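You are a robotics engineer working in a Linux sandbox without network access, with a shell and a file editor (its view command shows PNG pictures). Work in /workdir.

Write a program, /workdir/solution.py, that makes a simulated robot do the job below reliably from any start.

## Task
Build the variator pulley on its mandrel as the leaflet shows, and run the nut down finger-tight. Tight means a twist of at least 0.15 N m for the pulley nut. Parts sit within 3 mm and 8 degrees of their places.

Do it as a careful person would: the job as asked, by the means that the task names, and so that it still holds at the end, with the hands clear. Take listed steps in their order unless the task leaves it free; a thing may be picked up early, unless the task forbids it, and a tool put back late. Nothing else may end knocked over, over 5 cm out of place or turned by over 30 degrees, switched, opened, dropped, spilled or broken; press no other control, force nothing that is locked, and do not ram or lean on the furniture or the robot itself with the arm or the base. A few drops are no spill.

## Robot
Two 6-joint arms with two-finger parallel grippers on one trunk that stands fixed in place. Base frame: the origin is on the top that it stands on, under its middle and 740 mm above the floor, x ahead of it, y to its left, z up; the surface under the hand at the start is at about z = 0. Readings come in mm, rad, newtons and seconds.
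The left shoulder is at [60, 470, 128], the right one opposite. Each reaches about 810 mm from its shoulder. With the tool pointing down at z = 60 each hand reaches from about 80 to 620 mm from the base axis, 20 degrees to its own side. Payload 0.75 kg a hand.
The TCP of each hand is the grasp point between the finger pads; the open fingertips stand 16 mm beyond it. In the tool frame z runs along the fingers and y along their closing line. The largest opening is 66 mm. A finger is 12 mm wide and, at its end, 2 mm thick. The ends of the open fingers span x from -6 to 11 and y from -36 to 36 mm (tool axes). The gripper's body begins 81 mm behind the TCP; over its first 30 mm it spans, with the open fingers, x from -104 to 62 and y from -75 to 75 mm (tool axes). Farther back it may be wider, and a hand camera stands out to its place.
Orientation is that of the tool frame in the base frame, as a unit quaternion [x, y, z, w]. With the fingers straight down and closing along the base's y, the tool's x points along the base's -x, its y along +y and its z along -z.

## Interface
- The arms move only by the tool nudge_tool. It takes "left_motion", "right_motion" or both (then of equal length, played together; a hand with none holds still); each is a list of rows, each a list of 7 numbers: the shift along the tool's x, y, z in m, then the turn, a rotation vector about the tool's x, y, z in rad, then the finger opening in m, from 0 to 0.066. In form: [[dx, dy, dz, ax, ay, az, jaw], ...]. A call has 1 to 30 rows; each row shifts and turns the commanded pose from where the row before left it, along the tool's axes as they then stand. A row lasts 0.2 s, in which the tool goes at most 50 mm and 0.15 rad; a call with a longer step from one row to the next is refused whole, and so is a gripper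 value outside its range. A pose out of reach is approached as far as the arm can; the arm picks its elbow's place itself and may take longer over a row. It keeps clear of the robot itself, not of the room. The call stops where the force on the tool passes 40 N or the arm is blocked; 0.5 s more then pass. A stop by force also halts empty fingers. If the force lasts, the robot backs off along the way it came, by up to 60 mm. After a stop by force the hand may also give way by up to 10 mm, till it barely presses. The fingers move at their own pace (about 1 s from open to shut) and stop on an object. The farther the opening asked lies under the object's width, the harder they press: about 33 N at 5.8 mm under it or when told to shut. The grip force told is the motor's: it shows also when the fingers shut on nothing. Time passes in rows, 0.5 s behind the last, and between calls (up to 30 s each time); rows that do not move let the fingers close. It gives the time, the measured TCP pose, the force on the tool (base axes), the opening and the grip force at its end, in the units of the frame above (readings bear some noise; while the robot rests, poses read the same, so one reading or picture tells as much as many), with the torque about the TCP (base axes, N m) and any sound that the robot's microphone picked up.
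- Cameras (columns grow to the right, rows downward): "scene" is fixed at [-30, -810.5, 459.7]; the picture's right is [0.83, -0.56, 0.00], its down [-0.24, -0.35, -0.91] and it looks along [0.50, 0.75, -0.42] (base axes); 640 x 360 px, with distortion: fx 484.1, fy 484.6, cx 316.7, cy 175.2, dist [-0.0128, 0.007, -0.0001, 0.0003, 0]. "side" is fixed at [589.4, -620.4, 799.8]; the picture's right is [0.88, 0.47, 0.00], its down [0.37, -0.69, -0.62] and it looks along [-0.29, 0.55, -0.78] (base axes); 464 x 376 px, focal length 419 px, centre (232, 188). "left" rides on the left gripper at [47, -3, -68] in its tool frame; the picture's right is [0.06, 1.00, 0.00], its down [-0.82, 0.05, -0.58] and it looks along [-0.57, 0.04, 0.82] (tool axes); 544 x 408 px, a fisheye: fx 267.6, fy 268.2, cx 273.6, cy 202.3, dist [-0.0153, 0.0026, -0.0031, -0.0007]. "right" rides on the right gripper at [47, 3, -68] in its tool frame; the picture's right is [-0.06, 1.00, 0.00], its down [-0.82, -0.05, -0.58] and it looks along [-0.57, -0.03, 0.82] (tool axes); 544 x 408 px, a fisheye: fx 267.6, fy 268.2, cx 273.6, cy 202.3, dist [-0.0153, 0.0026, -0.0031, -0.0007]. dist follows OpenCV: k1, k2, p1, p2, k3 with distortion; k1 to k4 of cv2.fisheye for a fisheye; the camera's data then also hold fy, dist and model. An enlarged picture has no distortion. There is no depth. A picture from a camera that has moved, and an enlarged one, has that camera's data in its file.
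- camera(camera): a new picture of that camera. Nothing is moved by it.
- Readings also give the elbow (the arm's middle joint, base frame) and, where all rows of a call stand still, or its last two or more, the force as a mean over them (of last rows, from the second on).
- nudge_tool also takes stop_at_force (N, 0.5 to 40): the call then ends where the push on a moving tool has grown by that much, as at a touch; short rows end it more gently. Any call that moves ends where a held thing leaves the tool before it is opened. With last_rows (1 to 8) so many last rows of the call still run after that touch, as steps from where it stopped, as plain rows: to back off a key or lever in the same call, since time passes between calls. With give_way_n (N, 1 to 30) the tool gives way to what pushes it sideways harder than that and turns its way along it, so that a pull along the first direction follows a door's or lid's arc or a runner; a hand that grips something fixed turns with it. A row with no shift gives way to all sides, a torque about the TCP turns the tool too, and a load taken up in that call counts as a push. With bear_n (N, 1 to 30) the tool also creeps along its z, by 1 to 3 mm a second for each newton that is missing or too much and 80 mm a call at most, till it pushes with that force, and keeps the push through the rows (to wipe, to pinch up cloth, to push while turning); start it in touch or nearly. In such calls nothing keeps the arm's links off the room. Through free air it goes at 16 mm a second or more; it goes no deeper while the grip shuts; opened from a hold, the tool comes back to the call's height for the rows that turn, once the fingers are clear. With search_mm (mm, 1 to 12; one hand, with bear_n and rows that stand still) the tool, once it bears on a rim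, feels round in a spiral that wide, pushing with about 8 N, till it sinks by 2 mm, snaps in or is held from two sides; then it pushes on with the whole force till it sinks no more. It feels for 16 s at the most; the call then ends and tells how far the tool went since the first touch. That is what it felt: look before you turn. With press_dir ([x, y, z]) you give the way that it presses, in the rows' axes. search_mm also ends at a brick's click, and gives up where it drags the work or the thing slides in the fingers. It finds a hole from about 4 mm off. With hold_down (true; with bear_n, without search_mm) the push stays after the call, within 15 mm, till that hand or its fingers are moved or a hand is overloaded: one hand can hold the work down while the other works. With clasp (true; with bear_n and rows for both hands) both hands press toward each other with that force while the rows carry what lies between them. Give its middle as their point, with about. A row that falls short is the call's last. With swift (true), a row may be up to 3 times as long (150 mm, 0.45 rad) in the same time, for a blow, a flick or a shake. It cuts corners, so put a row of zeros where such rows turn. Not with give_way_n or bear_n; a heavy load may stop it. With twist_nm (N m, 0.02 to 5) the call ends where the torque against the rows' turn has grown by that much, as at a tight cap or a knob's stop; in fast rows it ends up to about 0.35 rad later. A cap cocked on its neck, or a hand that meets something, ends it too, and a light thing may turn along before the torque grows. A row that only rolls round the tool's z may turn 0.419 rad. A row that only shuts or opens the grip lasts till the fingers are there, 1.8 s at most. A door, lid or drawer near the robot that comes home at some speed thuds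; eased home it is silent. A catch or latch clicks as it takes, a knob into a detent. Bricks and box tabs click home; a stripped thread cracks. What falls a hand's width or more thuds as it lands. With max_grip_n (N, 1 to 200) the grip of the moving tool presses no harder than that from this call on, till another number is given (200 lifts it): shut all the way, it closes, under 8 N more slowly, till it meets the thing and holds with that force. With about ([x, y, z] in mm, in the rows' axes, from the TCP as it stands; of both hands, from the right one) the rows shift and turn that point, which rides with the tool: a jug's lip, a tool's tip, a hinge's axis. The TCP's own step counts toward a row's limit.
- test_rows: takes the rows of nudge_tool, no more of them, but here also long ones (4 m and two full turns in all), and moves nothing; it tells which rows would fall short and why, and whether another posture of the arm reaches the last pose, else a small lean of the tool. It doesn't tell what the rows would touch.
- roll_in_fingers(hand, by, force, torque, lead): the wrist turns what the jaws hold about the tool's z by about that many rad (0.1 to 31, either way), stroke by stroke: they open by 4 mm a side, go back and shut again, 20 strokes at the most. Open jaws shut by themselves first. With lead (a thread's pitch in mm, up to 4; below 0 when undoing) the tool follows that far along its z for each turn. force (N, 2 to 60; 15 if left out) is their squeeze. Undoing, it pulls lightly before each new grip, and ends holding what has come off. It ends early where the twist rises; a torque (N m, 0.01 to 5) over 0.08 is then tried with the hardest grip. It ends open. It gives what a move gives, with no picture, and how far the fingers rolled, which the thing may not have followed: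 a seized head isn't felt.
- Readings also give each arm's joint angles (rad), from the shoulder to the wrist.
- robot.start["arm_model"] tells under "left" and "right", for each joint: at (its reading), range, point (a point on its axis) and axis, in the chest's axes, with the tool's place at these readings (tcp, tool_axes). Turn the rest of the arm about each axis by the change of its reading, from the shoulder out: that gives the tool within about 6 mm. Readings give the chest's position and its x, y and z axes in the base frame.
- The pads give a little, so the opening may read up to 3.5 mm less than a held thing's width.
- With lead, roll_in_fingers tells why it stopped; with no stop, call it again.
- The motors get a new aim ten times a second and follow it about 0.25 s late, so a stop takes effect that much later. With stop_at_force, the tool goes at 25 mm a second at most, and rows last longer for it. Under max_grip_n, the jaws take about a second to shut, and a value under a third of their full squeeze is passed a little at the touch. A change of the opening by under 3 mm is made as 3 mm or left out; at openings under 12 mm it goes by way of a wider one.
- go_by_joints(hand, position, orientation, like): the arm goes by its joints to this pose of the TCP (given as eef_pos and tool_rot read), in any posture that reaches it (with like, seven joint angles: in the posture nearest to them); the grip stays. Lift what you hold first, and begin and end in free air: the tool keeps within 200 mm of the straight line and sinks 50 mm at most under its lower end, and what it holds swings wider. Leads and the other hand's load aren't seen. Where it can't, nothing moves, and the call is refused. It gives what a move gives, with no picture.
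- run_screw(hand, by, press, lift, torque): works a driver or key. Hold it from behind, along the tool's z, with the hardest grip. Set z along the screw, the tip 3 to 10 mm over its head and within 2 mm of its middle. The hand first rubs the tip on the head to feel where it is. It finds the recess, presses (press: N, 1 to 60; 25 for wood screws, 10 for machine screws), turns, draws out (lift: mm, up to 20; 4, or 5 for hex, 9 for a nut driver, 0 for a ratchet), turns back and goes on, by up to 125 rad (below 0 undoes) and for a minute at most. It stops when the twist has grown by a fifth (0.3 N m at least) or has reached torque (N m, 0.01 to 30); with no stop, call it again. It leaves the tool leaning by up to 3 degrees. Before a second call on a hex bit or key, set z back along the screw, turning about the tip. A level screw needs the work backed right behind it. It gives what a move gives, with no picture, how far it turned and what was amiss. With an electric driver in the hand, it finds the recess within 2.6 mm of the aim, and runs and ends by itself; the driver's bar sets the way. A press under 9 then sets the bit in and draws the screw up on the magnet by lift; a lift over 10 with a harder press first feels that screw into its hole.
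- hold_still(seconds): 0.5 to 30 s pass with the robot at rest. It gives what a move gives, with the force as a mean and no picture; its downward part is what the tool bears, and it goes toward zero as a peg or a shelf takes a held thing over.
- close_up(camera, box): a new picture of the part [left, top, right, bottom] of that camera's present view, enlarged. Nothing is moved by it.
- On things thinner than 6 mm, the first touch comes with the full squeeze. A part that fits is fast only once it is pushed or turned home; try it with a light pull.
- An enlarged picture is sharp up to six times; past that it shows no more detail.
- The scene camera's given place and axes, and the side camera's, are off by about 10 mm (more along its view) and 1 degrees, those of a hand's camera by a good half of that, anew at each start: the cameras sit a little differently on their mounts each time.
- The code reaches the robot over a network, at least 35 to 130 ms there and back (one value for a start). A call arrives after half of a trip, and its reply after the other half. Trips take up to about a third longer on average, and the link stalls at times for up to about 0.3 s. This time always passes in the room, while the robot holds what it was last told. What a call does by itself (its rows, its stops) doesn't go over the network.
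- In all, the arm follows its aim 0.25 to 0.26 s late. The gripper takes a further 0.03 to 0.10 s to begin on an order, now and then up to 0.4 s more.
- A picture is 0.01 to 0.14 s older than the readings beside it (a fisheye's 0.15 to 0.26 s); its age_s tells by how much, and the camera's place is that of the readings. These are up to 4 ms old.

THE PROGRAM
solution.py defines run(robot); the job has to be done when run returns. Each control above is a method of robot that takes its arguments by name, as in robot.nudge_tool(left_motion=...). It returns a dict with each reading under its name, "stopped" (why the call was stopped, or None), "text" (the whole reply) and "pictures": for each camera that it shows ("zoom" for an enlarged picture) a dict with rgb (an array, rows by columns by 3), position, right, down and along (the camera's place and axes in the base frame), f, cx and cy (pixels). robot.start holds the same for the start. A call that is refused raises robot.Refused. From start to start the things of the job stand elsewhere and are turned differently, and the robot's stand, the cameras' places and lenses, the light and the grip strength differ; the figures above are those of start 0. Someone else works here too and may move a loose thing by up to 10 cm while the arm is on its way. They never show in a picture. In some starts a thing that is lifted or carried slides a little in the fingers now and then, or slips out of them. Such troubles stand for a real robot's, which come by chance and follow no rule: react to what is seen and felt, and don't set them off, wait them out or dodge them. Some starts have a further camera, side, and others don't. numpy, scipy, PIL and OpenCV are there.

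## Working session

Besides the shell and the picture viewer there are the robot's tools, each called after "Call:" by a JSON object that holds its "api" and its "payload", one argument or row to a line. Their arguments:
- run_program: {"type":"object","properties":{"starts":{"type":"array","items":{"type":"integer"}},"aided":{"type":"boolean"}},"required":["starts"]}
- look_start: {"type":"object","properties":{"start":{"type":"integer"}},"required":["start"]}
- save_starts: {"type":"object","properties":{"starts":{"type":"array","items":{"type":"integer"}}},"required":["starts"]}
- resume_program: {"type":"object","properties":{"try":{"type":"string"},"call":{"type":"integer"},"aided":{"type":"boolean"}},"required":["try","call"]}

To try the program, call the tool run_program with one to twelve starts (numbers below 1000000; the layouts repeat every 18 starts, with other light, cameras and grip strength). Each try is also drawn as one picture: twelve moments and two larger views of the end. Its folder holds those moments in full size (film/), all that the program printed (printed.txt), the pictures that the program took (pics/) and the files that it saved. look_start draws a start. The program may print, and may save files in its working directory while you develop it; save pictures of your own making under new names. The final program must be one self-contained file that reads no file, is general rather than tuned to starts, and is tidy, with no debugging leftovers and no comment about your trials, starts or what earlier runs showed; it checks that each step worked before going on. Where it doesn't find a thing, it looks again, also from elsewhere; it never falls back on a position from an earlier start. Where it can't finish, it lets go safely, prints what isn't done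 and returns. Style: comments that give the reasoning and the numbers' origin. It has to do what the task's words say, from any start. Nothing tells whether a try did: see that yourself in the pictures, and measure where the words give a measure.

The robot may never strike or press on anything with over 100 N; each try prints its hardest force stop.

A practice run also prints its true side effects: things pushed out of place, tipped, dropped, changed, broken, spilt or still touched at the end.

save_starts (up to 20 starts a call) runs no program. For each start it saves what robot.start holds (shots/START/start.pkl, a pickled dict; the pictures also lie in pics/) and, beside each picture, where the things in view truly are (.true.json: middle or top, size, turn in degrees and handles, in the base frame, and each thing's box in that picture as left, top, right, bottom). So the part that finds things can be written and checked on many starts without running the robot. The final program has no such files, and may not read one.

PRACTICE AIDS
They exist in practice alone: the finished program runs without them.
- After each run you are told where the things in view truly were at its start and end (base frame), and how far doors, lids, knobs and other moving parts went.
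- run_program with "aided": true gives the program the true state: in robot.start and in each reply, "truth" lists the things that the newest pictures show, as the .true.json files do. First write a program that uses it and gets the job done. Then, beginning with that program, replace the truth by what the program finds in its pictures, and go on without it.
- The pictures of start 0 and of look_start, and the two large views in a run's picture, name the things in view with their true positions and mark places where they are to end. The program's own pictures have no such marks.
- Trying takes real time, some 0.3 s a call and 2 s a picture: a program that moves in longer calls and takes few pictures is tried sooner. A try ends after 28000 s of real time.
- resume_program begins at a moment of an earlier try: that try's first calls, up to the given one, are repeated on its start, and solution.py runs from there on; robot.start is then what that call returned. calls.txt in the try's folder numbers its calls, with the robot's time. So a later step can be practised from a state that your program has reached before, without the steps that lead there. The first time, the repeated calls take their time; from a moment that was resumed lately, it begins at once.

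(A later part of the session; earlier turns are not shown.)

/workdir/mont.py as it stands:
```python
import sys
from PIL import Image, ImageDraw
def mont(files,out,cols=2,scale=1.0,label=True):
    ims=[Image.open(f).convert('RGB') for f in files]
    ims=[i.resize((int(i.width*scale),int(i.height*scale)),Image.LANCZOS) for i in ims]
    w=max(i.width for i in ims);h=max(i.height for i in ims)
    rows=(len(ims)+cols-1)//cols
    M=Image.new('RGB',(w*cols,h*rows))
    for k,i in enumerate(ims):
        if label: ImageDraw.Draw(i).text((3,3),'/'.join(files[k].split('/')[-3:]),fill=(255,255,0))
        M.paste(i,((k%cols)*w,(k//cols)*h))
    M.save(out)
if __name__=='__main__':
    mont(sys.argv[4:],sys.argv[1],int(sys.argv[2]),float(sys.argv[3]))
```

```bash
cd /workdir && grep -v "creep\|sink" runs/028_start73/out.txt | cut -c1-220 | awk 'NR<=60 || /examine|search|choose|SETBACK|hover|colour|\[k/' | tail -150
```

```text
  hover 0.84 91 [ 0.08  0.4  -0.22 -0.    0.03  0.17]
    [k016]
  colour 1.0
    [k017]
    [k018]
    [k019]
    [k020]
    [k021]
   colour 1.0
choose roller 2.6 right 0 skew [0. 0. 0.] [ 331.47 -221.72   17.28] 407.4
  hover 0.83 90 [ 0.66  0.58 -0.4  -0.    0.02 -0.12]
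    [k022]
  colour 1.0
    [k023]
    [k024]
    [k025]
    [k026]
    [k027]
   colour 0.97
choose roller 3.3 right 0 skew [0. 0. 0.] [ 294.15 -266.98   16.94] 439.1
  hover 0.84 93 [0.13 0.28 0.25 0.   0.01 0.12]
    [k028]
  colour 1.0
    [k029]
    [k030]
    [k031]
    [k032]
    [k033]
   colour 0.99
choose roller 2.7 right 0 skew [0. 0. 0.] [ 332.25 -266.76   16.66] 479.1
  hover 0.84 91 [ 0.07  0.54  0.07 -0.    0.06  0.06]
    [k034]
  colour 1.0
    [k035]
    [k036]
    [k037]
    [k038]
    [k039]
   colour 0.98
choose roller 3.2 right 0 skew [0. 0. 0.] [ 294.28 -312.23   16.36] 512.8
  hover 0.84 93 [ 0.52  0.52  0.17 -0.    0.11  0.07]
    [k040]
  colour 1.0
    [k041]
    [k042]
    [k043]
    [k044]
    [k045]
   colour 0.93
choose roller 1.8 right 0 skew [0. 0. 0.] [ 332.27 -311.76   16.85] 547.5
  hover 0.85 93 [ 0.61  0.26  0.04 -0.    0.01  0.  ]
    [k046]
  colour 1.0
    [k047]
    [k048]
    [k049]
    [k050]
    [k051]
   colour 1.0
choose ramp plate 1.7 right 2 skew [0. 0. 0.] [254.67 117.54   6.16] 580.0
  hover 0.77 279 [-0.19  0.34  0.01  0.24 -0.07 -0.05]
    [k052]
  colour 1.0
    [k053]
    [k054]
    [k055]
    [k056]
    [k057]
   colour 1.0
choose slide guide 0.2 right 54 skew [0. 0. 0.] [ 287.22 -412.78    8.86] 616.5
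  hover 0.86 132 [ 0.45  0.35  0.22 -0.29 -0.08  0.11]
    [k058]
  colour 1.0
    [k059]
    [k060]
    [k061]
    [k062]
    [k063]
   colour 0.98
choose slide guide 1.2 right 17 skew [0. 0. 0.] [ 134.29 -218.36    9.93] 660.8
  hover 0.82 106 [0.11 0.72 0.68 0.28 0.04 0.36]
    [k064]
  colour 0.99
    [k065]
    [k066]
    [k067]
    [k068]
    [k069]
   colour 1.0
choose slide guide 18.1 left 67 skew [0. 0. 0.] [349.1   50.45  11.16] 694.4
  hover 0.76 97 [ 1.01 -0.77 -0.71  1.69 -0.93  0.11]
    [k070]
  colour 0.24
SETBACK it is not as it was
search slide guide [349.1   50.45  11.16]
examine [348.  50.   0.] 16 [('slide guide', 0.69, 96), ('slide guide', 0.69, 95), ('slide guide', 0.63, 82)]
examine [348.  50.   0.] 16 [('slide guide', 0.75, 115), ('slide guide', 0.75, 114), ('slide guide', 0.63, 75)]
choose slide guide 18.1 left 67 skew [0. 0. 0.] [351.55  50.67   8.19] 735.1
  hover 0.75 90 [-1.39 -0.91  2.23  1.78 -1.17 -0.27]
    [k071]
  colour 0.26
SETBACK it is not as it was
search slide guide [351.55  50.67   8.19]
examine [354.   10.    9.6] 22 [('slide guide', 0.2, -58)]
examine [350.  50.   0.] 16 [('slide guide', 0.78, 114), ('slide guide', 0.77, 114), ('slide guide', 0.68, 94)]
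choose slide guide 17.9 left 67 skew [0. 0. 0.] [350.77  50.03   9.44] 774.0
  hover 0.75 90 [-0.47 -0.2   1.02  1.8  -1.01 -0.36]
    [k072]
  colour 0.25
SETBACK it is not as it was
search slide guide [350.77  50.03   9.44]
examine [350.  50.   0.] 18 [('slide guide', 0.68, 92), ('slide guide', 0.68, 92), ('slide guide', 0.62, 78)]
examine [350.  50.   0.] 18 [('slide guide', 0.74, 112), ('slide guide', 0.67, 90), ('slide guide', 0.7, 90)]
choose slide guide 18.0 left 67 skew [0. 0. 0.] [351.2   50.75   8.37] 811.8
  hover 0.76 91 [-0.5  -0.96  2.14  1.84 -1.38 -0.08]
    [k073]
  colour 0.26
SETBACK it is not as it was
search slide guide [351.2   50.75   8.37]
examine [350.  50.   0.] 18 [('slide guide', 0.68, 92), ('slide guide', 0.68, 92), ('slide guide', 0.61, 75)]
choose slide guide 17.6 left 67 skew [0. 0. 0.] [349.93  50.31  10.34] 842.0
  hover 0.76 91 [ 0.56 -0.32  0.27  0.26  1.13  0.16]
    [k074]
  colour 0.27
SETBACK it is not as it was
search slide guide [349.93  50.31  10.34]
examine [350.  50.   0.] 18 [('slide guide', 0.68, 92), ('slide guide', 0.68, 92), ('slide guide', 0.62, 80)]
examine [350.  50.   0.] 18 [('slide guide', 0.75, 115), ('slide guide', 0.75, 115), ('slide guide', 0.65, 74)]
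choose slide guide 18.2 left 67 skew [0. 0. 0.] [351.61  50.84   7.86] 876.0
  hover 0.77 93 [-1.22 -0.95  2.74  1.57 -1.39  0.11]
    [k075]
  colour 0.26
SETBACK it is not as it was
search slide guide [351.61  50.84   7.86]
examine [350.  50.   0.] 18 [('slide guide', 0.7, 96), ('slide guide', 0.67, 90), ('slide guide', 0.62, 80)]
choose slide guide 17.6 left 67 skew [0. 0. 0.] [350.17  50.4   10.39] 905.2
  hover 0.75 89 [ 0.57 -0.49 -0.02  0.29  1.    0.05]
    [k076]
  colour 0.28
SETBACK it is not as it was
search slide guide [350.17  50.4   10.39]
examine [350.  50.   0.] 18 [('slide guide', 0.7, 98), ('slide guide', 0.66, 85), ('slide guide', 0.63, 81)]
choose slide guide 17.6 left 67 skew [0. 0. 0.] [349.5   50.54  10.1 ] 928.1
  hover 0.76 91 [ 1.01 -0.82  0.35  0.36  0.98  0.04]
    [k077]
  colour 0.29
SETBACK it is not as it was
search slide guide [349.5   50.54  10.1 ]
examine [350.  50.   0.] 18 [('slide guide', 0.68, 91), ('slide guide', 0.68, 91), ('slide guide', 0.62, 78)]
examine [350.  50.   0.] 18 [('slide guide', 0.77, 120), ('slide guide', 0.69, 95), ('slide guide', 0.66, 75)]
```

```bash
cd /workdir && grep -v "\[k" runs/028_start82/out.txt | cut -c1-220 | tail -60; tail -30 runs/028_start82/calls.txt | cut -c1-250
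```

```text
  SEATED roller 0.76 90 0.8 0.3 [-0.76 -0.34  0.1  -0.18  0.1   0.16]
choose ramp plate 0.3 left 16 skew [0. 0. 0.] [218.94 499.51   5.65] 652.0
  hover 0.79 289 [ 0.95 -0.66  0.25 -0.46 -0.37 -0.17]
  colour 1.0
   creep 68.4 2.14
   creep 31.3 0.41
   creep 14.6 0.68
   creep 6.4 0.20
   creep 2.1 1.49
   creep -0.6 0.70
   sink 0.0 [-0.99 -0.78 -0.53] [0.0, 0.6, 4.4]
  grip 23.2 33.5 [-1.14 -0.75 -0.61]
   firm 0.80 213  moved 0.80 213
  hold 0.8 213 [-0.07  0.12  0.34 -0.23 -0.04 -0.16] 23.2
deliver left True [240.02  92.75  76.59] lean 0
SETBACK the left hand was stopped: stopped in row 1 (left hand): the held thing left the tool; the commanded pose is now the measured one
search ramp plate [226.44 493.66  63.38]
examine [220. 496.   0.] 86 [('ramp plate', 0.82, 324), ('ramp plate', 0.82, 324)]
choose ramp plate 0.0 left 71 skew [0. 0. 0.] [218.39 497.35   5.49] 691.5
  hover 0.82 303 [ 0.51  0.02  0.12  0.05 -0.07  0.18]
  colour 1.0
   creep 65.1 0.71
   creep 28.6 1.75
   creep 12.1 0.19
   creep 4.8 0.44
   creep 1.7 0.54
   sink 0.7 [-0.82 -0.05  1.23] [0.9, 0.4, 4.4]
   sink -0.8 [-1.11  0.99 -0.83] [1.2, -0.3, 4.8]
  grip 23.2 33.4 [-1.42  0.9  -1.  ]
   firm 0.80 251  moved 0.80 251
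  hold 0.8 251 [-0.3   0.06  0.13  0.05 -0.04  0.36] 23.2
deliver left True [240.02  92.75  76.59] lean 0
SETBACK there is no clear way
deliver left True [240.02  92.75  76.59] lean 0
SETBACK there is no clear way
deliver left False [280. 250.   0.] lean 0
SETBACK there is no clear way
deliver left False [130. 240.   0.] lean 0
SETBACK there is no clear way
deliver left False [130. 240.   0.] lean 0
SETBACK there is no clear way
deliver left False [280. 250.   0.] lean 0
SETBACK there is no clear way
deliver left False [130. 240.   0.] lean 0
SETBACK there is no clear way
deliver left False [280. 250.   0.] lean 0
SETBACK there is no clear way
deliver left False [130. 240.   0.] lean 0
SETBACK there is no clear way
deliver left False [280. 250.   0.] lean 0
SETBACK there is no clear way
deliver left False [280. 250.   0.] lean 0
SETBACK there is no clear way
deliver left False [130. 240.   0.] lean 0
SETBACK there is no clear way
deliver left False [280. 250.   0.] lean 0
SETBACK there is no clear way
deliver left False [130. 240.   0.] lean 0
SETBACK there is no clear way
NOT DONE the ramp plate could not be built in
416 747.7 s nudge_tool
417 748.7 s nudge_tool
418 750.7 s go_by_joints
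419 752.0 s nudge_tool
420 753.0 s nudge_tool
421 755.2 s go_by_joints
422 756.5 s nudge_tool
423 757.5 s nudge_tool
424 759.9 s go_by_joints
425 761.1 s nudge_tool
426 762.3 s nudge_tool
427 764.6 s go_by_joints
428 765.9 s nudge_tool
429 766.9 s nudge_tool
430 769.3 s go_by_joints
431 770.6 s nudge_tool
432 771.6 s nudge_tool
433 773.5 s go_by_joints
434 774.8 s nudge_tool
435 775.9 s nudge_tool
436 778.0 s go_by_joints
437 779.3 s nudge_tool
438 780.3 s nudge_tool
439 782.4 s go_by_joints
440 783.6 s nudge_tool
441 784.7 s nudge_tool
442 786.8 s go_by_joints
443 788.1 s nudge_tool
444 789.1 s nudge_tool
445 790.5 s nudge_tool
```

```bash
cd /workdir && cat src/d_kin.py src/e_arm.py src/f_room.py src/g_hand.py
```

```text
# --------------------------------------------------------------------------
# The arm's geometry: a two-link arm on a turntable, with a ball wrist.
# --------------------------------------------------------------------------

BASE, SHOULDER, ELBOW, FOREARM, WRIST, ROLL = range(6)
MOVING = [0, 1, 3, 4, 5, 6]               # the readings list seven joints; the third is fixed
LEAST_BEND = 0.36   # rad; a straighter elbow's friction reads as a force near the robot's 40 N stop
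BASE_LIMIT = 1.338  # rad; turned farther, the robot finds that the arm would meet its body
ELBOW_LIMIT = 595   # in y; a wall runs along the table's left end, an arm's width beyond that
LIMIT_MARGIN = np.array([0.012, 0.1, 0.1, 0.2, 0.1, 0.2])


class Chain:
    """Kinematics of one arm. Angles count the same way for both; the left one's readings are mirrored."""

    def __init__(self, start, side):
        model = start['arm_model'][side]
        points = np.array(model['point'])[MOVING]
        mirror = np.sign(model['axis'][0][2])
        self.signs = np.array([mirror, 1, 1, mirror, 1, mirror])
        self.limits = np.array(model['range'])[MOVING]
        self.limits[BASE] = -BASE_LIMIT, BASE_LIMIT
        self.limits[WRIST, 0] = 0       # a straight wrist can't follow sideways steps
        self.offsets = np.zeros(6)      # true joint angles less their readings
        self.shoulder = points[SHOULDER] + start['chest position']
        base, shoulder = (np.array(model['at'])[MOVING] * self.signs)[:2]
        self.upper = (spin(Z, base) @ spin(Y, shoulder)).T @ (points[ELBOW] - points[SHOULDER]) * (1, 0, 1)
        self.straight = math.atan2(self.upper[0], self.upper[2])    # the elbow's angle when it is straight
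        self.lower = norm(points[WRIST] - points[ELBOW])
        self.hand = norm(model['tcp'] - points[WRIST])

    def links(self, q):
        """The tool's pose, and a point on each joint's axis and that axis."""
        table = spin(Z, q[BASE])
        elbow = self.shoulder + table @ spin(Y, q[SHOULDER]) @ self.upper
        forearm = table @ spin(Y, q[SHOULDER] + q[ELBOW]) @ spin(Z, q[FOREARM])
        wrist = elbow + self.lower * forearm[:, 2]
        tool = forearm @ spin(Y, q[WRIST]) @ spin(Z, q[ROLL])
        return (pose(wrist + self.hand * tool[:, 2], tool),
                np.array([self.shoulder, self.shoulder, elbow, wrist, wrist, wrist]),
                np.array([Z, table[:, 1], table[:, 1], forearm[:, 2], forearm[:, 1], tool[:, 2]]))

    def forward(self, q):
        return self.links(q)[0]

    def jacobian(self, q):
        tool, points, axes = self.links(q)
        return tool, np.vstack([np.cross(axes, tool[:3, 3] - points).T, axes.T])

    def inverse(self, tools):
        """Joint angles with the elbow up, for a pose or a stack of them; nan where out of reach."""
        x, y, z = np.moveaxis(tools[..., :3, 3] - self.hand * tools[..., :3, 2] - self.shoulder, -1, 0)
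        upper = norm(self.upper)
        cosine = (x * x + y * y + z * z - upper ** 2 - self.lower ** 2) / (2 * upper * self.lower)
        base, bend = np.arctan2(y, x), np.arccos(np.where(abs(cosine) <= 1, cosine, np.nan))
        shoulder = (np.arctan2(np.hypot(x, y), z) - self.straight
                    - np.arctan2(self.lower * np.sin(bend), upper + self.lower * np.cos(bend)))
        elbow = bend + self.straight
        m = spin(Y, -shoulder - elbow) @ spin(Z, -base) @ tools[..., :3, :3]
        return np.stack([base, shoulder, elbow, np.arctan2(m[..., 1, 2], m[..., 0, 2]),
                         np.arccos(np.clip(m[..., 2, 2], -1, 1)), np.arctan2(m[..., 2, 1], -m[..., 2, 0])], axis=-1)

    def reaching(self, tool):
        """Joint angles that put the TCP there, leaning the tool outward if the arm is too short otherwise."""
        upper = norm(self.upper)
        longest = math.sqrt(upper ** 2 + self.lower ** 2 + 2 * upper * self.lower * math.cos(LEAST_BEND))
        out = tool[:3, 3] - self.shoulder
        cosine = (out @ out + self.hand ** 2 - longest ** 2) / (2 * norm(out) * self.hand)
        lean = angle_between(tool[:3, 2], out) - math.acos(np.clip(cosine, -1, 1))
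        if lean > 0:
            tool = turned(unit(np.cross(tool[:3, 2], out)) * lean, tool[:3, 3]) @ tool
        return self.inverse(tool)

    def allows(self, q, margins=1):
        read, room = q - self.offsets, margins * LIMIT_MARGIN
        elbow = self.shoulder[1] + self.upper[2] * np.sin(q[..., SHOULDER]) * np.sin(q[..., BASE])
        return (np.all((read > self.limits[:, 0] + room) & (read < self.limits[:, 1] - room), axis=-1)
                & (elbow < ELBOW_LIMIT - 10 * margins))

    def strain(self, tools):
        """How awkward poses are: 0 for an easy one with the fingers straight down, inf if out of reach."""
        q = self.inverse(tools)
        bend = q[..., ELBOW] - self.straight
        lean = np.arccos(np.clip(-tools[..., 2, 2], -1, 1))
        strain = (lean / (30 * DEG)) ** 2 + (np.maximum(0.9 - bend, 0) / 0.3) ** 2 + (q[..., ROLL] / 3) ** 4
        return np.where(self.allows(q, 2.2) & (bend > LEAST_BEND + 0.08), strain, np.inf)


# --------------------------------------------------------------------------
# Driving an arm whose joints stick. A joint comes to rest at the edge of a
# friction band behind its aim, so the aim is put that far ahead of it.
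# --------------------------------------------------------------------------

BAND_MIDDLE = np.array([0, -19, -1, 0, -3, 0]) / 1000     # rad, from slow ramps of each joint
BAND_HALF = np.array([2.8, 14, 6, 1.5, 3, 2.5]) / 1000
STANDS_STILL = np.array([0.4, 0.4, 1, 1.5, 0.8, 2]) / 1000  # smaller steps are not worth asking for
ROW_SHIFT, ROW_TURN = 45.0, 0.147                          # just inside the limits of one row
FULL_OPENING = 66.0


class Arm:
    def __init__(self, robot, side):
        self.robot, self.side, self.chain = robot, side, Chain(robot.start, side)
        self.trim = np.zeros(6)         # what the friction model has been missing lately
        self.edge = np.array([1.0, -1, 1, 1, 1, 1])
        self.take(robot.start)
        self.opening = FULL_OPENING
        self.resynchronise()

    def read(self, name):
        return self.reply[f'{self.side}_{name}']

    def take(self, reply):
        self.reply = reply
        self.stated = pose(self.read('eef_pos'), Rotation.from_quat(self.read('tool_rot')).as_matrix())
        # The angles read to about 0.4 mrad and the position to 0.1 mm; together they are finer.
        angles = np.array(self.read('joint angles'))[MOVING] * self.chain.signs
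        tool, jacobian = self.chain.jacobian(angles)
        lever = jacobian[:3] / 0.1
        self.angles = angles + np.linalg.solve(lever.T @ lever + np.eye(6) / 0.0004 ** 2,
                                               lever.T @ (self.stated[:3, 3] - tool[:3, 3]) / 0.1)

    @property
    def q(self):
        return self.angles + self.chain.offsets

    @property
    def tool(self):
        return self.chain.forward(self.q)

    def resynchronise(self):
        """Rows are steps from a commanded pose that is never told, so command a known one."""
        self.command, self.aim = self.stated, self.angles
        with contextlib.suppress(self.robot.Refused):
            self.take(self.robot.go_by_joints(hand=self.side, position=self.read('eef_pos'),
                                              orientation=self.read('tool_rot'), like=self.read('joint angles')))

    def send(self, aims, **options):
        """Command these joint angles one after another. Tells whether the arm was left to do so."""
        rows = []
        for aim in aims:
            step = difference(self.chain.forward(aim), self.command)
            count = max(1, math.ceil(norm(step[:3]) / ROW_SHIFT), math.ceil(norm(step[3:]) / ROW_TURN))
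            for between in np.linspace(self.aim, aim, count + 1)[1:]:
                command = self.chain.forward(between)
                row = inv(self.command) @ command
                rows.append(np.r_[row[:3, 3] / 1000, rotvec(row), self.opening / 1000].tolist())
                self.command = command
            self.aim = aim
        for first in range(0, len(rows), 30):
            self.take(self.robot.nudge_tool(**{f'{self.side}_motion': rows[first:first + 30]}, **options))
            if self.reply['stopped']:
                self.command, self.aim = self.stated, self.angles
                return False
            if any('out of reach' in key for key in self.reply):
                self.resynchronise()
                return False
        return True

    def follow(self, path, rest=0, learn=True, start=None, **options):
        """Take the true joint angles along a path, then stand still for so many rows."""
        aims, aim, anchor = [], self.aim, self.q if start is None else start
        asked = np.zeros(6, bool)
        for q in path:
            moves = np.abs(q - anchor) > STANDS_STILL
            self.edge = np.where(moves, np.sign(q - anchor), self.edge)
            anchor, asked = np.where(moves, q, anchor), asked | moves
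            aim = np.where(moves, q - self.chain.offsets + BAND_MIDDLE + self.edge * BAND_HALF + self.trim, aim)
            aims.append(aim)
        before, aim_before = self.angles, self.aim  # DBG
        done = self.send(aims + [aim] * rest, **options)
        ARMLOG.append((self.side, before, aim_before, np.array(aims), np.array(path) - self.chain.offsets, self.angles, done, learn, rest, self.read('contact_force'), getattr(self, 'load', None) and self.load.kind.name, self.edge, self.trim))  # DBG
        if done and learn:
            self.trim = np.clip(self.trim + 0.6 * asked * (anchor - self.q), -0.03, 0.03)
        return done


# --------------------------------------------------------------------------
# What stands where, and where a hand fits between it.
# --------------------------------------------------------------------------

CORNER, EXTENT = np.array([-250, -700]), (1100, 1400)    # the mapped piece of table, one cell a mm
TIGHT, ROOMY, PASSING = 1, 4, 14    # mm round the fingers: least, liked, and on the move
BODY_MARGIN = 10                    # more beside the gripper's body, whose shape is known less well; half of it below


class Setback(Exception):
    """A step didn't work, but another look or another way may."""


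class Part:
    def __init__(self, kind, placement):
        self.kind, self.pose = kind, placement
        self.seat = self.in_frame = None        # once it is built in: where, and its pose in the stack's frame

    @property
    def middle(self):
        return apply(self.pose, self.kind.middle)

    @property
    def triangles(self):
        return apply(self.pose, self.kind.shape.triangles)


def triangles_of(parts):
    return np.concatenate([NOTHING] + [part.triangles for part in parts])


def box_points(low, high, step):
    """Points over the surface of a box."""
    axes = [np.linspace(a, b, math.ceil((b - a) / step) + 1) for a, b in zip(low, high)]
    points = np.array(list(itertools.product(*axes)))
    return points[np.any((points == low) | (points == high), axis=1)]


# The gripper's rail, its motor housing, the camera and the wrist, in the tool's frame.
BODY = np.vstack([box_points((-35, -75, -130), (35, 75, -81), 25), box_points((-108, -30, -150), (-55, 30, -88), 25),
                  box_points((35, -18, -110), (62, 18, -62), 25), box_points((-50, -50, -250), (50, 50, -130), 34)])


@functools.cache
def finger_points(opening):
    points = []
    for side, back in itertools.product((-1, 1), (0, 3, 6, 10, 15, 21, 28, 38, 50, 65, 80)):
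        ring = finger_ring(opening, side, back)
        points.append(Shape().outline(ring, 2.5 + back / 5).points)
        points.append(ring)
    return np.vstack(points)


def stand_triangles(chains):
    """The robot's own feet: a pole that leans back, and a plate with a turret under each arm."""
    shape = Shape().lathe([(46, 0), (46, 42), (0, 42)]).lathe([(28, 42), (28, 600), (0, 600)])
    shape.box((-250, -24, 0), (0, 24, 600))
    for chain in chains:
        foot = Shape().lathe([(122, 0), (122, 20), (0, 20)]).lathe([(72, 20), (72, 170), (0, 170)])
        shape.add(foot.box((-230, -60, 0), (0, 60, 70)), pose(chain.shoulder * (1, 1, 0)))
    return shape.triangles


class Heights:
    """How high things reach over each spot. What is clear at one height is clear above it too."""

    def __init__(self, ground, triangles):
        painted = np.zeros(EXTENT, np.float32)
        tops = triangles[..., 2].max(axis=1)
        corners = np.int32(np.round((triangles[..., :2] - CORNER)[..., ::-1] * 16))
        for i in np.argsort(tops):
            cv2.fillConvexPoly(painted, corners[i], float(tops[i]), shift=4)
        self.maps = {0: np.maximum(painted, ground)}

    def under(self, points, margin=0):
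        if margin not in self.maps:
            corner = round(0.55 * margin - 0.1)       # a square and a diamond make an octagon
            square = cv2.dilate(self.maps[0], np.ones((2 * (margin - corner) + 1,) * 2))
            self.maps[margin] = cv2.dilate(square, cv2.getStructuringElement(cv2.MORPH_CROSS, (3, 3)), iterations=corner)
        cells = np.clip(np.int32(points[..., :2] - CORNER + 0.5), 0, np.subtract(EXTENT, 1))
        return self.maps[margin][cells[..., 0], cells[..., 1]]

    def overlap(self, tools, points, margin):
        """For each of a stack of poses, how much it has to rise for points that ride on it to keep their distance."""
        placed = np.float32(points) @ np.float32(tools[:, :3, :3]).swapaxes(1, 2) + np.float32(tools[:, None, :3, 3])
        return np.max(self.under(placed, margin) + margin - 1 - placed[..., 2], axis=1)

    def hand_overlap(self, tools, opening, margin, leeway=0):
        return np.maximum(self.overlap(tools, finger_points(round(opening)), margin),
                          self.overlap(tools, BODY, max(margin, ROOMY) + BODY_MARGIN) - BODY_MARGIN / 2 - leeway)


class Room:
    def __init__(self, chains):
        self.stand = stand_triangles(chains)
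        self.ground = np.zeros(EXTENT, np.float32)     # the trays, the mandrel's base and the walls
        self.mandrel = self.leaflet = None
        self.parts = []

    def add_tray(self, placement):
        """The bar's ends stand out under a washer that lies on it. They count as higher, so that they aren't gripped."""
        shape = Shape().add(TRAY.shape, np.eye(4))
        for side in (-1, 1):
            shape.box((side * 13, BAR_Y - 5, 0), (side * 21, BAR_Y + 5, 26))
        self.ground = Heights(self.ground, apply(placement, shape.triangles)).maps[0]

    def things(self, without=None):
        return [thing for thing in [self.mandrel, self.leaflet] + self.parts if thing and thing is not without]

    def heights(self, without=None):
        return Heights(self.ground, np.concatenate([self.stand, triangles_of(self.things(without))]))

    def ground_at(self, point):
        return float(self.ground[tuple(np.clip(np.int32(point[:2] - CORNER), 0, np.subtract(EXTENT, 1)))])

    def built(self, kind=None):
        return [part for part in self.parts if part.seat and kind in (None, part.kind)]

    def loose(self, kind):
        return [part for part in self.parts if not part.seat and part.kind is kind]


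# --------------------------------------------------------------------------
# A hand: an arm with its fingers and its camera.
# --------------------------------------------------------------------------

DOWN = np.diag([-1.0, 1, -1])      # fingers straight down, the camera on the robot's side
SIGHT = unit((-0.22, 0, 1))        # in the tool: the middle of what the camera sees past the fingers
TOUCH = 8       # N; on the way down, the joints' friction reads as up to 5.5
LOOK_TURNS = np.array([spin(Z, way) @ spin(Y, lean * DEG) @ spin(Z, roll - way) @ DOWN
                       for lean, ways in ((0, 1), (15, 8), (30, 12), (45, 12))
                       for way in np.arange(ways) * 2 * math.pi / ways for roll in np.arange(12) * 30 * DEG])


def fit_held(view, kind, tips, expected):
    """One picture can take a near edge for a far one, so a part counts as moved only if that fits clearly better."""
    firm = fit_edges([Sight(view, kind.shape)], expected, [0.6, 0.6, 0.6, 1.5, 1.5, 1.5], tips, reaches=(12, 8, 5, 3, 2))
    rolls = (0, -8, 8, -16, 16, -24, 24) if kind in (FACE, PLATE) else (0,)
    guesses = [turned(tips[:3, 1] * a * DEG, tips[:3, 3]) @ expected @ turned(Z * roll * DEG)
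               for a in (0, -8, 8, -16, 16, -26, 26) for roll in rolls]
    moved = best_fits(view, kind, guesses, [6, 1.5, 6, 3, 6, 5], 7, frame=tips)[0]
    say('   firm %.2f %.0f  moved %.2f %.0f' % (*firm[1:], *moved[1:]))  # DBG
    return moved if moved.support > 1.1 * firm.support + 4 else firm


class Hand(Arm):
    def __init__(self, robot, side):
        start = robot.start
        tool = pose(start[f'{side}_eef_pos'], Rotation.from_quat(start[f'{side}_tool_rot']).as_matrix())
        self.mount = inv(tool) @ stated_pose(start['pictures'][side])
        self.lens = Lens(start['pictures'][side])
        self.table = np.zeros(3)        # its tints in this camera; the charts tell them
        self.load = self.hold = self.grip = None       # the part in the fingers, its pose in the tool, the grip's number
        self.failures = []      # tool poses at which something went wrong
        self.room = self.other = None
        self.parked = False
        super().__init__(robot, side)

    @property
    def camera(self):
        return self.tool @ self.mount

    def look(self, point=None, radius=None):
        """A picture of all that the camera sees, or an enlarged one of a ball round a point."""
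        if point is None:
            picture = self.robot.camera(camera=self.side)['pictures'][self.side]
        else:
            ball = apply(inv(self.camera), point) + radius * np.vstack([np.eye(3), -np.eye(3)])
            pixels = self.lens.pixels(ball)
            low, high = pixels.min(axis=0), pixels.max(axis=0)
            # Boxes under a sixth of the picture show no more, and wide ones come out too stretched.
            half = np.clip(np.max(high - low) / 2, 46, 150)
            middle = np.clip((low + high) / 2, half, self.lens.size - half)
            box = np.int32(np.round(np.r_[middle - half, middle + half])).tolist()
            picture = self.robot.close_up(camera=self.side, box=box)['pictures']['zoom']
        view = View(picture, self.camera, self.table)
        view.blockers = apply(self.tool, fingers_shape(self.read('grip_width')).triangles)
        return view

    def set_fingers(self, opening):
        self.opening = opening
        self.send([self.aim] * 3)
        return self.read('grip_width')

    def find_fingers(self):
        """Learn how the camera sits on its mount from how the fingers look in it."""
        sights = []
        for opening in (20, 44):
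            shape = fingers_shape(self.set_fingers(opening))
            view = self.look(apply(self.tool, (0, 0, 5)), 40)
            view.camera, view.blockers = self.mount, NOTHING
            sights.append(Sight(view, shape))
        self.opening = FULL_OPENING
        depth = unit(TIP[:3, 3] - view.eye)
        slid = sorted((view.slide(shape, pose(depth * d), 14) for d in range(-12, 13, 2)), key=lambda s: -s[0])
        fit = max((fit_edges(sights, start, [8, 8, 8, 1, 1, 1], expected=np.eye(4), reaches=(12, 8, 5, 3, 2))
                   for _, start in slid[:4]), key=lambda fit: fit.match)
        if fit.match > 0.5:
            self.mount = inv(fit.pose) @ self.mount
        return fit.match

    def upward(self, q, height):
        """The path straight up from some angles till the TCP is that high, or as far as the joints allow."""
        tool = self.chain.forward(q)
        rise = max(height - tool[2, 3], 0)
        path = (self.chain.reaching(raised(tool, h)) for h in np.linspace(0, rise, math.ceil(rise / 20) + 1)[1:])
        return [q, *itertools.takewhile(self.chain.allows, path)]

    def across(self, start, end):
        """The path by joints between two sets of angles, in steps that fit a row."""
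        shift = norm(self.chain.forward(end)[:3, 3] - self.chain.forward(start)[:3, 3])
        return list(np.linspace(start, end, math.ceil(max(shift / 30, np.abs(end - start).max() / 0.11, 1)) + 1))

    def passes(self, path, heights, margin):
        """Whether hand and load keep that far aside of everything, or well above it."""
        tools = raised(np.array([self.chain.forward(q) for q in path]), margin - PASSING)
        if self.load and heights.overlap(tools, apply(self.hold, self.load.kind.corners), margin).max() > 0:
            return False
        return heights.hand_overlap(tools, max(self.opening, self.read('grip_width')), margin).max() <= 0

    def way(self, start, goal, heights):
        """Three legs from some angles to others: up, across as low as is clear, and down. None if there are none."""
        for margin, height in itertools.product((PASSING, ROOMY), range(0, 340, 15)):
            up, down = self.upward(start, height), self.upward(goal, height)[::-1]
            middle = self.across(up[-1], down[0])
            if self.chain.allows(np.array(middle[1:]), 0.3).all() and self.passes(middle, heights, margin):
                return [up[1:], middle[1:], down[1:]]
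        return None

    @property
    def parking(self):
        """In front of the arm's own shoulder, out of the other hand's way."""
        return pose(self.chain.shoulder * (1, 1, 0) + (240, 0, 270), DOWN)

    def park(self):
        self.route(self.parking)
        self.parked = True

    def travel(self, tool):
        if not self.other.parked:
            self.other.park()
        self.parked = False
        self.route(tool)

    def route(self, tool):
        goal, heights = self.chain.reaching(tool), self.room.heights(self.load)
        legs = self.way(self.q, goal, heights)
        if not legs:
            by = self.chain.reaching(self.parking)
            there, onward = self.way(self.q, by, heights), self.way(by, goal, heights)
            if not (there and onward):
                raise Setback('there is no clear way')
            legs = there + onward
        legs = [leg for leg in legs if leg]
        for leg in legs:
            self.drive(leg, rest=2 * (leg is legs[-1]), learn=leg is legs[-1])
            if norm(self.tool[:3, 3] - self.chain.forward(leg[-1])[:3, 3]) > 15:
                raise Setback(f'the {self.side} hand fell short')

    def drive(self, path, **options):
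        if not self.follow(path, **options):
            raise Setback(f"the {self.side} hand was stopped: {self.reply['stopped'] or 'out of reach'}")

    def move(self, tool):
        """Go straight to a pose close by."""
        start, step = self.tool, difference(tool, self.tool)
        count = math.ceil(max(norm(step[:3]) / 12, norm(step[3:]) / 0.06, 1))
        self.drive([self.chain.reaching(displaced(start, step * (i + 1) / count)) for i in range(count)], rest=1)

    def height_over(self, tool):
        return self.tool[2, 3] - tool[2, 3]

    def creep(self, tool, tolerance):
        """Come down to just above a pose in ever shorter steps, each of which mends the last one's error."""
        for attempt in range(3):
            if attempt:
                self.move(raised(tool, 10))
            for _ in range(8):
                height, aside = self.height_over(tool), norm((self.tool - tool)[:2, 3])
                say('   creep %.1f %.2f' % (height, aside))  # DBG
                if height < 1.2 or (height < 4 and aside < tolerance):
                    break
                self.move(raised(tool, max(0.5 * height - 1, 0)))
                if self.read('contact_force')[2] > TOUCH + 2:
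                    raise Setback('something is in the way')
            if aside < 1.6 * tolerance:
                return

    def sink(self, tool, beyond):
        """Go down to a pose, and a little beyond, without feedback, so that what is met can guide the hand.

        The arm gives by 1 mm for 1.5 N. A step that falls short under a greater force than its
        friction has met something. Tells how high over the pose it ends.
        """
        aim = height = self.height_over(tool)
        last = None
        while height > 1 - beyond and height - aim < 12:
            step = np.clip(aim + beyond, 1.5, 5)
            aim -= step
            q = self.chain.reaching(raised(tool, aim))
            self.drive([q], learn=False, start=last)
            last, before, height = q, height, self.height_over(tool)
            say('   sink %.1f' % aim, (self.tool - tool)[:3, 3], self.read('contact_force'))  # DBG
            if before - height < 0.6 * step and self.read('contact_force')[2] > TOUCH - 2 * (aim < 0.1 - beyond):
                break
        return height

    def wiggle(self, tool, shifts):
        """Rub about under a light push, so that a part that stands on an edge finds its opening."""
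        middle = raised(tool, self.height_over(tool) - 3)
        self.drive([self.chain.reaching(pose(shift) @ middle) for shift in [*shifts, np.zeros(3)]], learn=False)
        say('   wiggle', (self.tool - tool)[:3, 3], self.read('contact_force'))  # DBG

    def holds(self, width, wider=0):
        """Whether the fingers stand as they would on something that wide; the pads give by up to 3.5 mm."""
        return -5 < self.read('grip_width') - width < 1.5 + wider

    def inspect_load(self):
        """See how the part lies in the fingers: as it was taken, or slid along them, tipped or rolled between them."""
        kind, tips, expected = self.load.kind, self.tool @ pose(TIP[:3, 3]), self.tool @ self.hold
        view = self.look(apply(expected, kind.middle), kind.radius + 8)
        dump_hold(view, self, kind, tips, expected)  # DBG
        fit = fit_held(view, kind, tips, expected)
        hold = inv(self.tool) @ kind.equivalent(fit.pose, expected)
        say('  hold', round(fit.match, 2), round(fit.support), difference(hold, self.hold) / [1, 1, 1, DEG, DEG, DEG], self.read('grip_width'))  # DBG
        keep('hold', view, [(kind.shape, fit.pose)])  # DBG
        if fit.match > 0.5:
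            self.hold = hold
        return fit.match > 0.5

    def would_see(self, tool, points):
        """The share of some points that the camera would see from a pose, past the fingers and their load."""
        camera = tool @ self.mount
        hiding = np.concatenate([fingers_shape(self.read('grip_width')).triangles, apply(self.hold, self.load.kind.shape.triangles)])
        rays = points - camera[:3, 3]
        free = first_hit(camera[:3, 3], unit(rays), apply(tool, hiding)) > np.linalg.norm(rays, axis=1)
        return np.mean(free & self.lens.shows(self.lens.pixels(apply(inv(camera), points)), 12))

    def viewpoints(self, point, distance, without=None):
        """Poses from which the camera sees a point from so far, and how awkward each is."""
        sights = LOOK_TURNS @ SIGHT
        tools = pose(point - distance * sights - LOOK_TURNS @ self.mount[:3, 3], LOOK_TURNS)
        heights = self.room.heights(without)
        line = self.mount[:3, 3] + np.arange(0, distance - 45, 6)[:, None] * SIGHT
        free = np.maximum(heights.hand_overlap(tools, FULL_OPENING, 2 * PASSING), heights.overlap(tools, line, ROOMY)) <= 0
        return tools, np.where(free, self.chain.strain(tools), np.inf), sights
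```

```bash
cd /workdir && ls runs/028_start73 | grep k07; python mont.py /tmp/m.png 2 0.9 runs/028_start73/k070_hover.jpg runs/028_start73/k074_hover.jpg
```

```text
k070_hover.jpg
k071_hover.jpg
k072_hover.jpg
k073_hover.jpg
k074_hover.jpg
k075_hover.jpg
k076_hover.jpg
k077_hover.jpg
```

View /tmp/m.png

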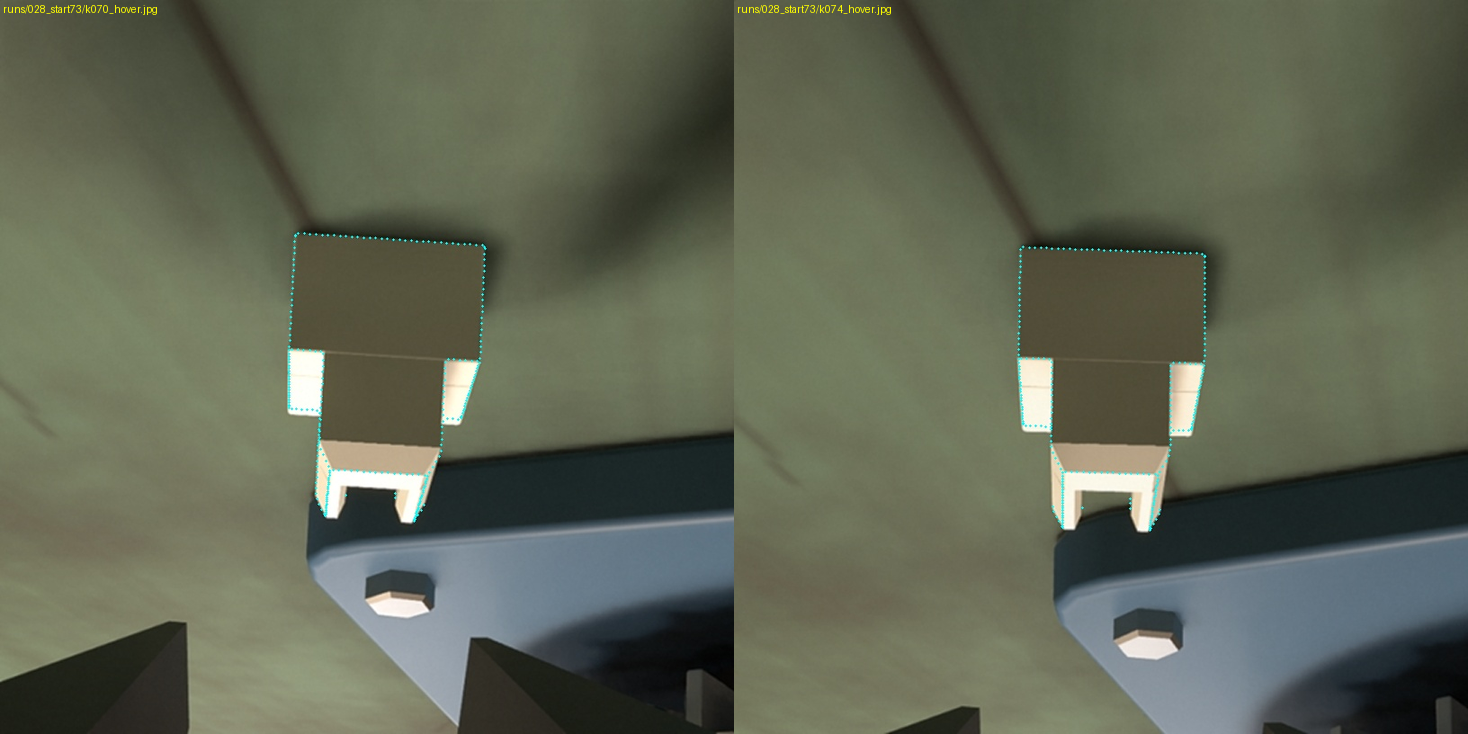

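```bash
cd /workdir && cat src/b_view.py; grep -n "LEAST_COLOUR\|coloured" src/*.py
```

```text
# --------------------------------------------------------------------------
# Pictures, and fitting a shape's edges to them.
# --------------------------------------------------------------------------

EDGE_FLOOR = 0.16   # colour step (root of 8-bit values, over 2 px) that stands out of the grain


class Lens:
    """Projection of one picture, in the camera's own frame."""

    def __init__(self, picture):
        self.focal = np.array([picture['f'], picture.get('fy', picture['f'])], float)
        self.centre = np.array([picture['cx'], picture['cy']], float) - 0.5
        self.model, self.dist = picture.get('model'), picture.get('dist')
        self.size = np.array(picture['rgb'].shape[1::-1])

    def _radius(self, angle):
        """Distance from the picture's centre, in focal lengths, of a ray so far off the axis."""
        if self.model == 'fisheye':
            return angle * np.polyval([*self.dist[::-1], 1], angle ** 2)
        r = np.tan(np.minimum(angle, 1.5))
        return r * np.polyval([self.dist[1], self.dist[0], 1], r ** 2) if self.model else r

    def pixels(self, points):
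        side = np.linalg.norm(points[..., :2], axis=-1, keepdims=True) + 1e-9
        radius = self._radius(np.arctan2(side, points[..., 2:]))
        return points[..., :2] / side * radius * self.focal + self.centre

    def rays(self, pixels):
        flat = (pixels - self.centre) / self.focal
        angles = np.linspace(0, 1.4, 1400)
        angle = np.interp(np.linalg.norm(flat, axis=-1, keepdims=True), self._radius(angles), angles)
        return np.concatenate([unit(flat) * np.sin(angle), np.cos(angle)], axis=-1)

    def shows(self, pixels, margin=2):
        inside = np.all((pixels >= margin) & (pixels <= self.size - 1 - margin), axis=-1)
        if self.model == 'fisheye':  # the image circle ends 1.07 focal lengths out
            inside &= np.linalg.norm((pixels - self.centre) / self.focal, axis=-1) < 1.03
        return inside


def stated_pose(picture):
    u, _, vt = np.linalg.svd(np.column_stack([picture[k] for k in ('right', 'down', 'along')]))
    return pose(picture['position'], u @ vt)


def lookup(image, pixels):
    """Bilinear values of an image at an (n, m, 2) array of pixel places."""
    return cv2.remap(image, np.float32(pixels), None, cv2.INTER_LINEAR, borderMode=cv2.BORDER_REPLICATE)


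class View:
    """A picture with its lens, the camera's pose, and the tints in which that camera shows the table."""

    def __init__(self, picture, camera, table):
        self.lens, self.camera, self.table, self.rgb = Lens(picture), camera, table, picture['rgb']
        # The square root evens out contrast between lit and shaded places.
        self.tone = cv2.GaussianBlur(np.sqrt(np.float32(self.rgb) + 4), (0, 0), 0.8)
        self.blockers, self.maps = NOTHING, {}

    @property
    def eye(self):
        return self.camera[:3, 3]

    def pixels(self, points):
        return self.lens.pixels(apply(inv(self.camera), points))

    def rays(self, pixels):
        return self.lens.rays(np.asarray(pixels, float)) @ self.camera[:3, :3].T

    def on_level(self, pixels, z):
        rays = self.rays(pixels)
        return self.eye + rays * (z - self.eye[2]) / np.minimum(rays[..., 2:], -1e-3)

    def scale(self, point):
        """Pixels per mm at a point, across the line of sight."""
        across = unit(np.cross(point - self.eye, self.camera[:3, 1]))
        return norm(self.pixels(point + across) - self.pixels(point))

    def sees(self, points, triangles, slack=0.7):
        """Which points lie in the picture with nothing in front of them."""
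        seen = self.lens.shows(self.pixels(points))
        offsets = points[seen] - self.eye
        hit = first_hit(self.eye, unit(offsets), np.concatenate([triangles, self.blockers]))
        seen[seen] = hit > np.linalg.norm(offsets, axis=1) - slack
        return seen

    def tints(self, pixels):
        """How pale (short of green), how warm and how bright places are. Against the table, the light's cast drops out."""
        red, green, blue = np.moveaxis(np.log(lookup(self.tone, pixels) ** 2 + 2), -1, 0)
        return np.stack([(red + blue) / 2 - green, red - blue, green], axis=-1) - self.table

    def coloured(self, kind, placement, hiding=NOTHING):
        """The share of a part's visible surface that has the colour it should."""
        corners = self.pixels(apply(placement, kind.corners))
        grid = np.stack(np.meshgrid(*np.linspace(corners.min(axis=0), corners.max(axis=0), 24).T), axis=-1)
        rays = self.rays(grid.reshape(-1, 2))
        own = first_hit(self.eye, rays, apply(placement, kind.shape.triangles))
        seen = (own < first_hit(self.eye, rays, np.concatenate([hiding, self.blockers]))) & self.lens.shows(grid).ravel()
        # In the hand's shadow, brightness counts against the rest of the picture.
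        shade = min(np.median(np.log(self.tone[::8, ::8, 1] ** 2 + 2)) - self.table[2], 0)
        tints = self.tints(grid).reshape(-1, 3)[seen] - Z * shade
        return np.sum(np.all((tints > kind.colour[0]) & (tints < kind.colour[1]), axis=1)) / max(len(tints), 30)

    def edge_samples(self, shape, placement, hiding=NOTHING, most=1500):
        """The shape's visible edge points and their directions."""
        points, tangents = shape.samples(apply(inv(placement), self.eye))
        chosen = slice(None, None, math.ceil(len(points) / most))
        points, tangents = apply(placement, points[chosen]), tangents[chosen] @ placement[:3, :3].T
        seen = self.sees(points, np.concatenate([apply(placement, shape.triangles), hiding]))
        seen &= np.abs(np.sum(unit(points - self.eye) * tangents, axis=1)) < 0.985
        return points[seen], tangents[seen]

    def edge_normals(self, points, tangents):
        """Pixel places of edge points, and the unit normals of the edges there."""
        pixels = self.pixels(points)
        along = unit(self.pixels(points + 0.1 * tangents) - pixels)
        return pixels, np.stack([-along[..., 1], along[..., 0]], axis=-1)

    def find_edges(self, pixels, normals, reach, keep=3):
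        """Offsets along each normal of the strongest colour steps, and their strengths."""
        step = max(0.5, reach / 24)
        count = math.ceil(reach / step) + 3
        offsets = np.arange(-count, count + 1) * step
        along = np.c_[normals[:, 1], -normals[:, 0]][:, None]
        line = pixels[:, None] + normals[:, None] * offsets[:, None]
        profile = sum(lookup(self.tone, line + along * shift) for shift in (-3, -1.5, 0, 1.5, 3)) / 5
        lag = max(1, round(1 / step))
        slope = np.linalg.norm(profile[:, 2 * lag:] - profile[:, :-2 * lag], axis=2)
        before, here, after = slope[:, :-2], slope[:, 1:-1], slope[:, 2:]
        peaks = np.where((here > before) & (here >= after) & (here > EDGE_FLOOR), here, 0)
        place = offsets[lag + 1:-lag - 1] + step * 0.5 * (after - before) / np.maximum(2 * here - before - after, 1e-6)
        best = np.argsort(-peaks, axis=1)[:, :keep]
        return np.take_along_axis(place, best, 1), np.take_along_axis(peaks, best, 1)

    def edge_maps(self, shrink):
        """For each of eight directions, how clear an edge lies near each place of the shrunk picture."""
        if shrink not in self.maps:
            small = cv2.resize(self.tone, None, fx=1 / shrink, fy=1 / shrink, interpolation=cv2.INTER_AREA)
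            gx, gy = (cv2.Sobel(small, -1, a, 1 - a) / 4 for a in (1, 0))
            maps = []
            for angle in np.arange(8) * math.pi / 8:
                c, s = math.cos(angle), math.sin(angle)
                clear = np.linalg.norm(c * gx + s * gy, axis=2) - 1.5 * np.linalg.norm(s * gx - c * gy, axis=2)
                clear = cv2.dilate(np.maximum(clear - EDGE_FLOOR, 0), np.ones((3, 3)))
                maps.append(clear / (clear + 4 * EDGE_FLOOR))
            self.maps[shrink] = np.array(maps)
        return self.maps[shrink]

    def slide(self, shape, placement, reach, hiding=NOTHING, shrink=2):
        """Shift a shape across the view, by up to reach mm, to where its edges agree best."""
        points, tangents = self.edge_samples(shape, placement, hiding, most=240)
        if len(points) < 12:
            return 0.0, placement
        pixels, normals = self.edge_normals(points, tangents)
        middle = points.mean(axis=0)
        r = math.ceil(reach * self.scale(middle) / shrink)
        maps = np.pad(self.edge_maps(shrink), ((0, 0), (r, r + 1), (r, r + 1)))
        kinds = np.round(np.arctan2(normals[:, 1], normals[:, 0]) * 8 / math.pi).astype(int) % 8
        score = sum(maps[kind, v:v + 2 * r + 1, u:u + 2 * r + 1]
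                    for kind, (u, v) in zip(kinds, np.int32((pixels + 0.5) / shrink)))
        score = cv2.GaussianBlur(score / len(points), (0, 0), 0.8)
        shift = shrink * (np.array(np.unravel_index(score.argmax(), score.shape))[::-1] - r)
        moved = self.eye + self.rays(self.pixels(middle) + shift) * norm(middle - self.eye)
        return float(score.max()), pose(moved - middle) @ placement


def edge_weights(misfit, strength, spread):
    """How much each candidate edge counts, given how far it lies from the model's edge."""
    like = np.minimum(strength / (4 * EDGE_FLOOR), 1) * np.exp(-0.5 * (misfit / spread) ** 2)
    return like / (like.sum(axis=1, keepdims=True) + 0.15)


Fit = collections.namedtuple('Fit', 'pose match support')
# A shape in a picture, the triangles that hide it, and its pose on the body that is being fitted.
Sight = collections.namedtuple('Sight', 'view shape hiding offset', defaults=(NOTHING, np.eye(4)))


def fit_edges(sights, start, spread, frame=None, expected=None, reaches=(8, 5, 3, 2)):
    """Move a pose till the shape's edges lie on the pictures' edges.

    spread: how far the pose may be from the expected one, in mm along and degrees round
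    the axes of frame (by default the base's axes through the shape's origin).
    match is the share of the visible edges that were found. support weighs the edges found
    against those missed, so that of two poses that both match, the one that explains more wins.
    """
    expected = start if expected is None else expected
    frame = pose(start[:3, 3]) if frame is None else frame
    prior = np.diag(1 / (np.array(spread) * [1, 1, 1, DEG, DEG, DEG]) ** 2)
    current = start
    for reach in reaches:
        found = []
        for view, shape, hiding, offset in sights:
            points, tangents = view.edge_samples(shape, current @ offset, hiding)
            if len(points) >= 12:
                pixels, normals = view.edge_normals(points, tangents)
                across = unit(np.cross(tangents, points - view.eye))
                gain = np.sum((view.pixels(points + 0.1 * across) - pixels) * normals, axis=1) / 0.1
                slope = across * gain[:, None] @ frame[:3, :3]
                # Neighbouring samples share their errors: the shape is good to about 0.06 mm, an edge
                # to half a pixel, and a picture is worth some forty independent samples.
                trust = min(1, 40 / len(points)) / (0.5 ** 2 + (0.06 * gain) ** 2)
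                found.append((np.c_[slope, np.cross(apply(inv(frame), points), slope)], trust,
                              *view.find_edges(pixels, normals, reach)))
        if not found:
            return Fit(start, 0.0, 0.0)
        jacobian, trust, offsets, strengths = (np.concatenate(column) for column in zip(*found))
        so_far = difference(inv(frame) @ current @ inv(expected) @ frame, np.eye(4))
        step = np.zeros(6)
        for share in (2, 2, 3, 3, 4, 4):
            weights = edge_weights(offsets - (jacobian @ step)[:, None], strengths, max(reach / share, 0.8))
            information = jacobian.T @ (jacobian * (trust * weights.sum(axis=1))[:, None])
            step = np.linalg.solve(information + prior,
                                   jacobian.T @ (trust * np.sum(weights * offsets, axis=1)) - prior @ so_far)
        current = frame @ pose(step[:3], rot(step[3:])) @ inv(frame) @ current
    found = weights.sum(axis=1)
    return Fit(current, float(found.mean()), float(np.sum(found - 0.4)))


def best_fits(view, kind, guesses, spread, reach, hiding=NOTHING, keep=3, frame=None):
    """Fits from the most promising of several guesses, each up to reach mm off; the best comes first."""
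    # Shrunk to a radius of some 35 px, a shape may be 5 degrees or a twentieth of its size off.
    shrink = int(np.clip(round(kind.radius * view.scale(apply(guesses[0], kind.middle)) / 35), 2, 6))
    slid = [view.slide(kind.shape, guess, reach, hiding, shrink) + (guess,) for guess in guesses]
    fits = []
    for _, start, guess in sorted(slid, key=lambda s: -s[0])[:keep]:
        fits.append(fit_edges([Sight(view, kind.shape, hiding)], start, spread,
                              pose(apply(start, kind.middle)) if frame is None else frame, guess,
                              reaches=(4 * shrink, 3 * shrink, 2 * shrink, 4, 3, 2)))
    return sorted(fits, key=lambda fit: -fit.support)
src/b_view.py:95:    def coloured(self, kind, placement, hiding=NOTHING):
src/j_lookout.py:9:LEAST_COLOUR = 0.4      # share of a part that shows its colour, for all its highlights and a roller's brass ends
src/j_lookout.py:161:                          and view.coloured(kind, fit.pose, hiding) > LEAST_COLOUR]
src/k_stack.py:84:        coloured = view.coloured(part.kind, fit.pose, hiding)
src/k_stack.py:85:        say('   colour', round(coloured, 2))  # DBG
src/k_stack.py:86:        fit = fit._replace(match=fit.match * (coloured > LEAST_COLOUR))
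src/n_job.py:168:        say('  colour', round(view.coloured(kind, fit.pose, triangles_of(near)), 2))  # DBG
src/n_job.py:169:        if fit.match < 0.55 or shift > 8 or turn > 12 or view.coloured(kind, fit.pose, triangles_of(near)) < LEAST_COLOUR:
```

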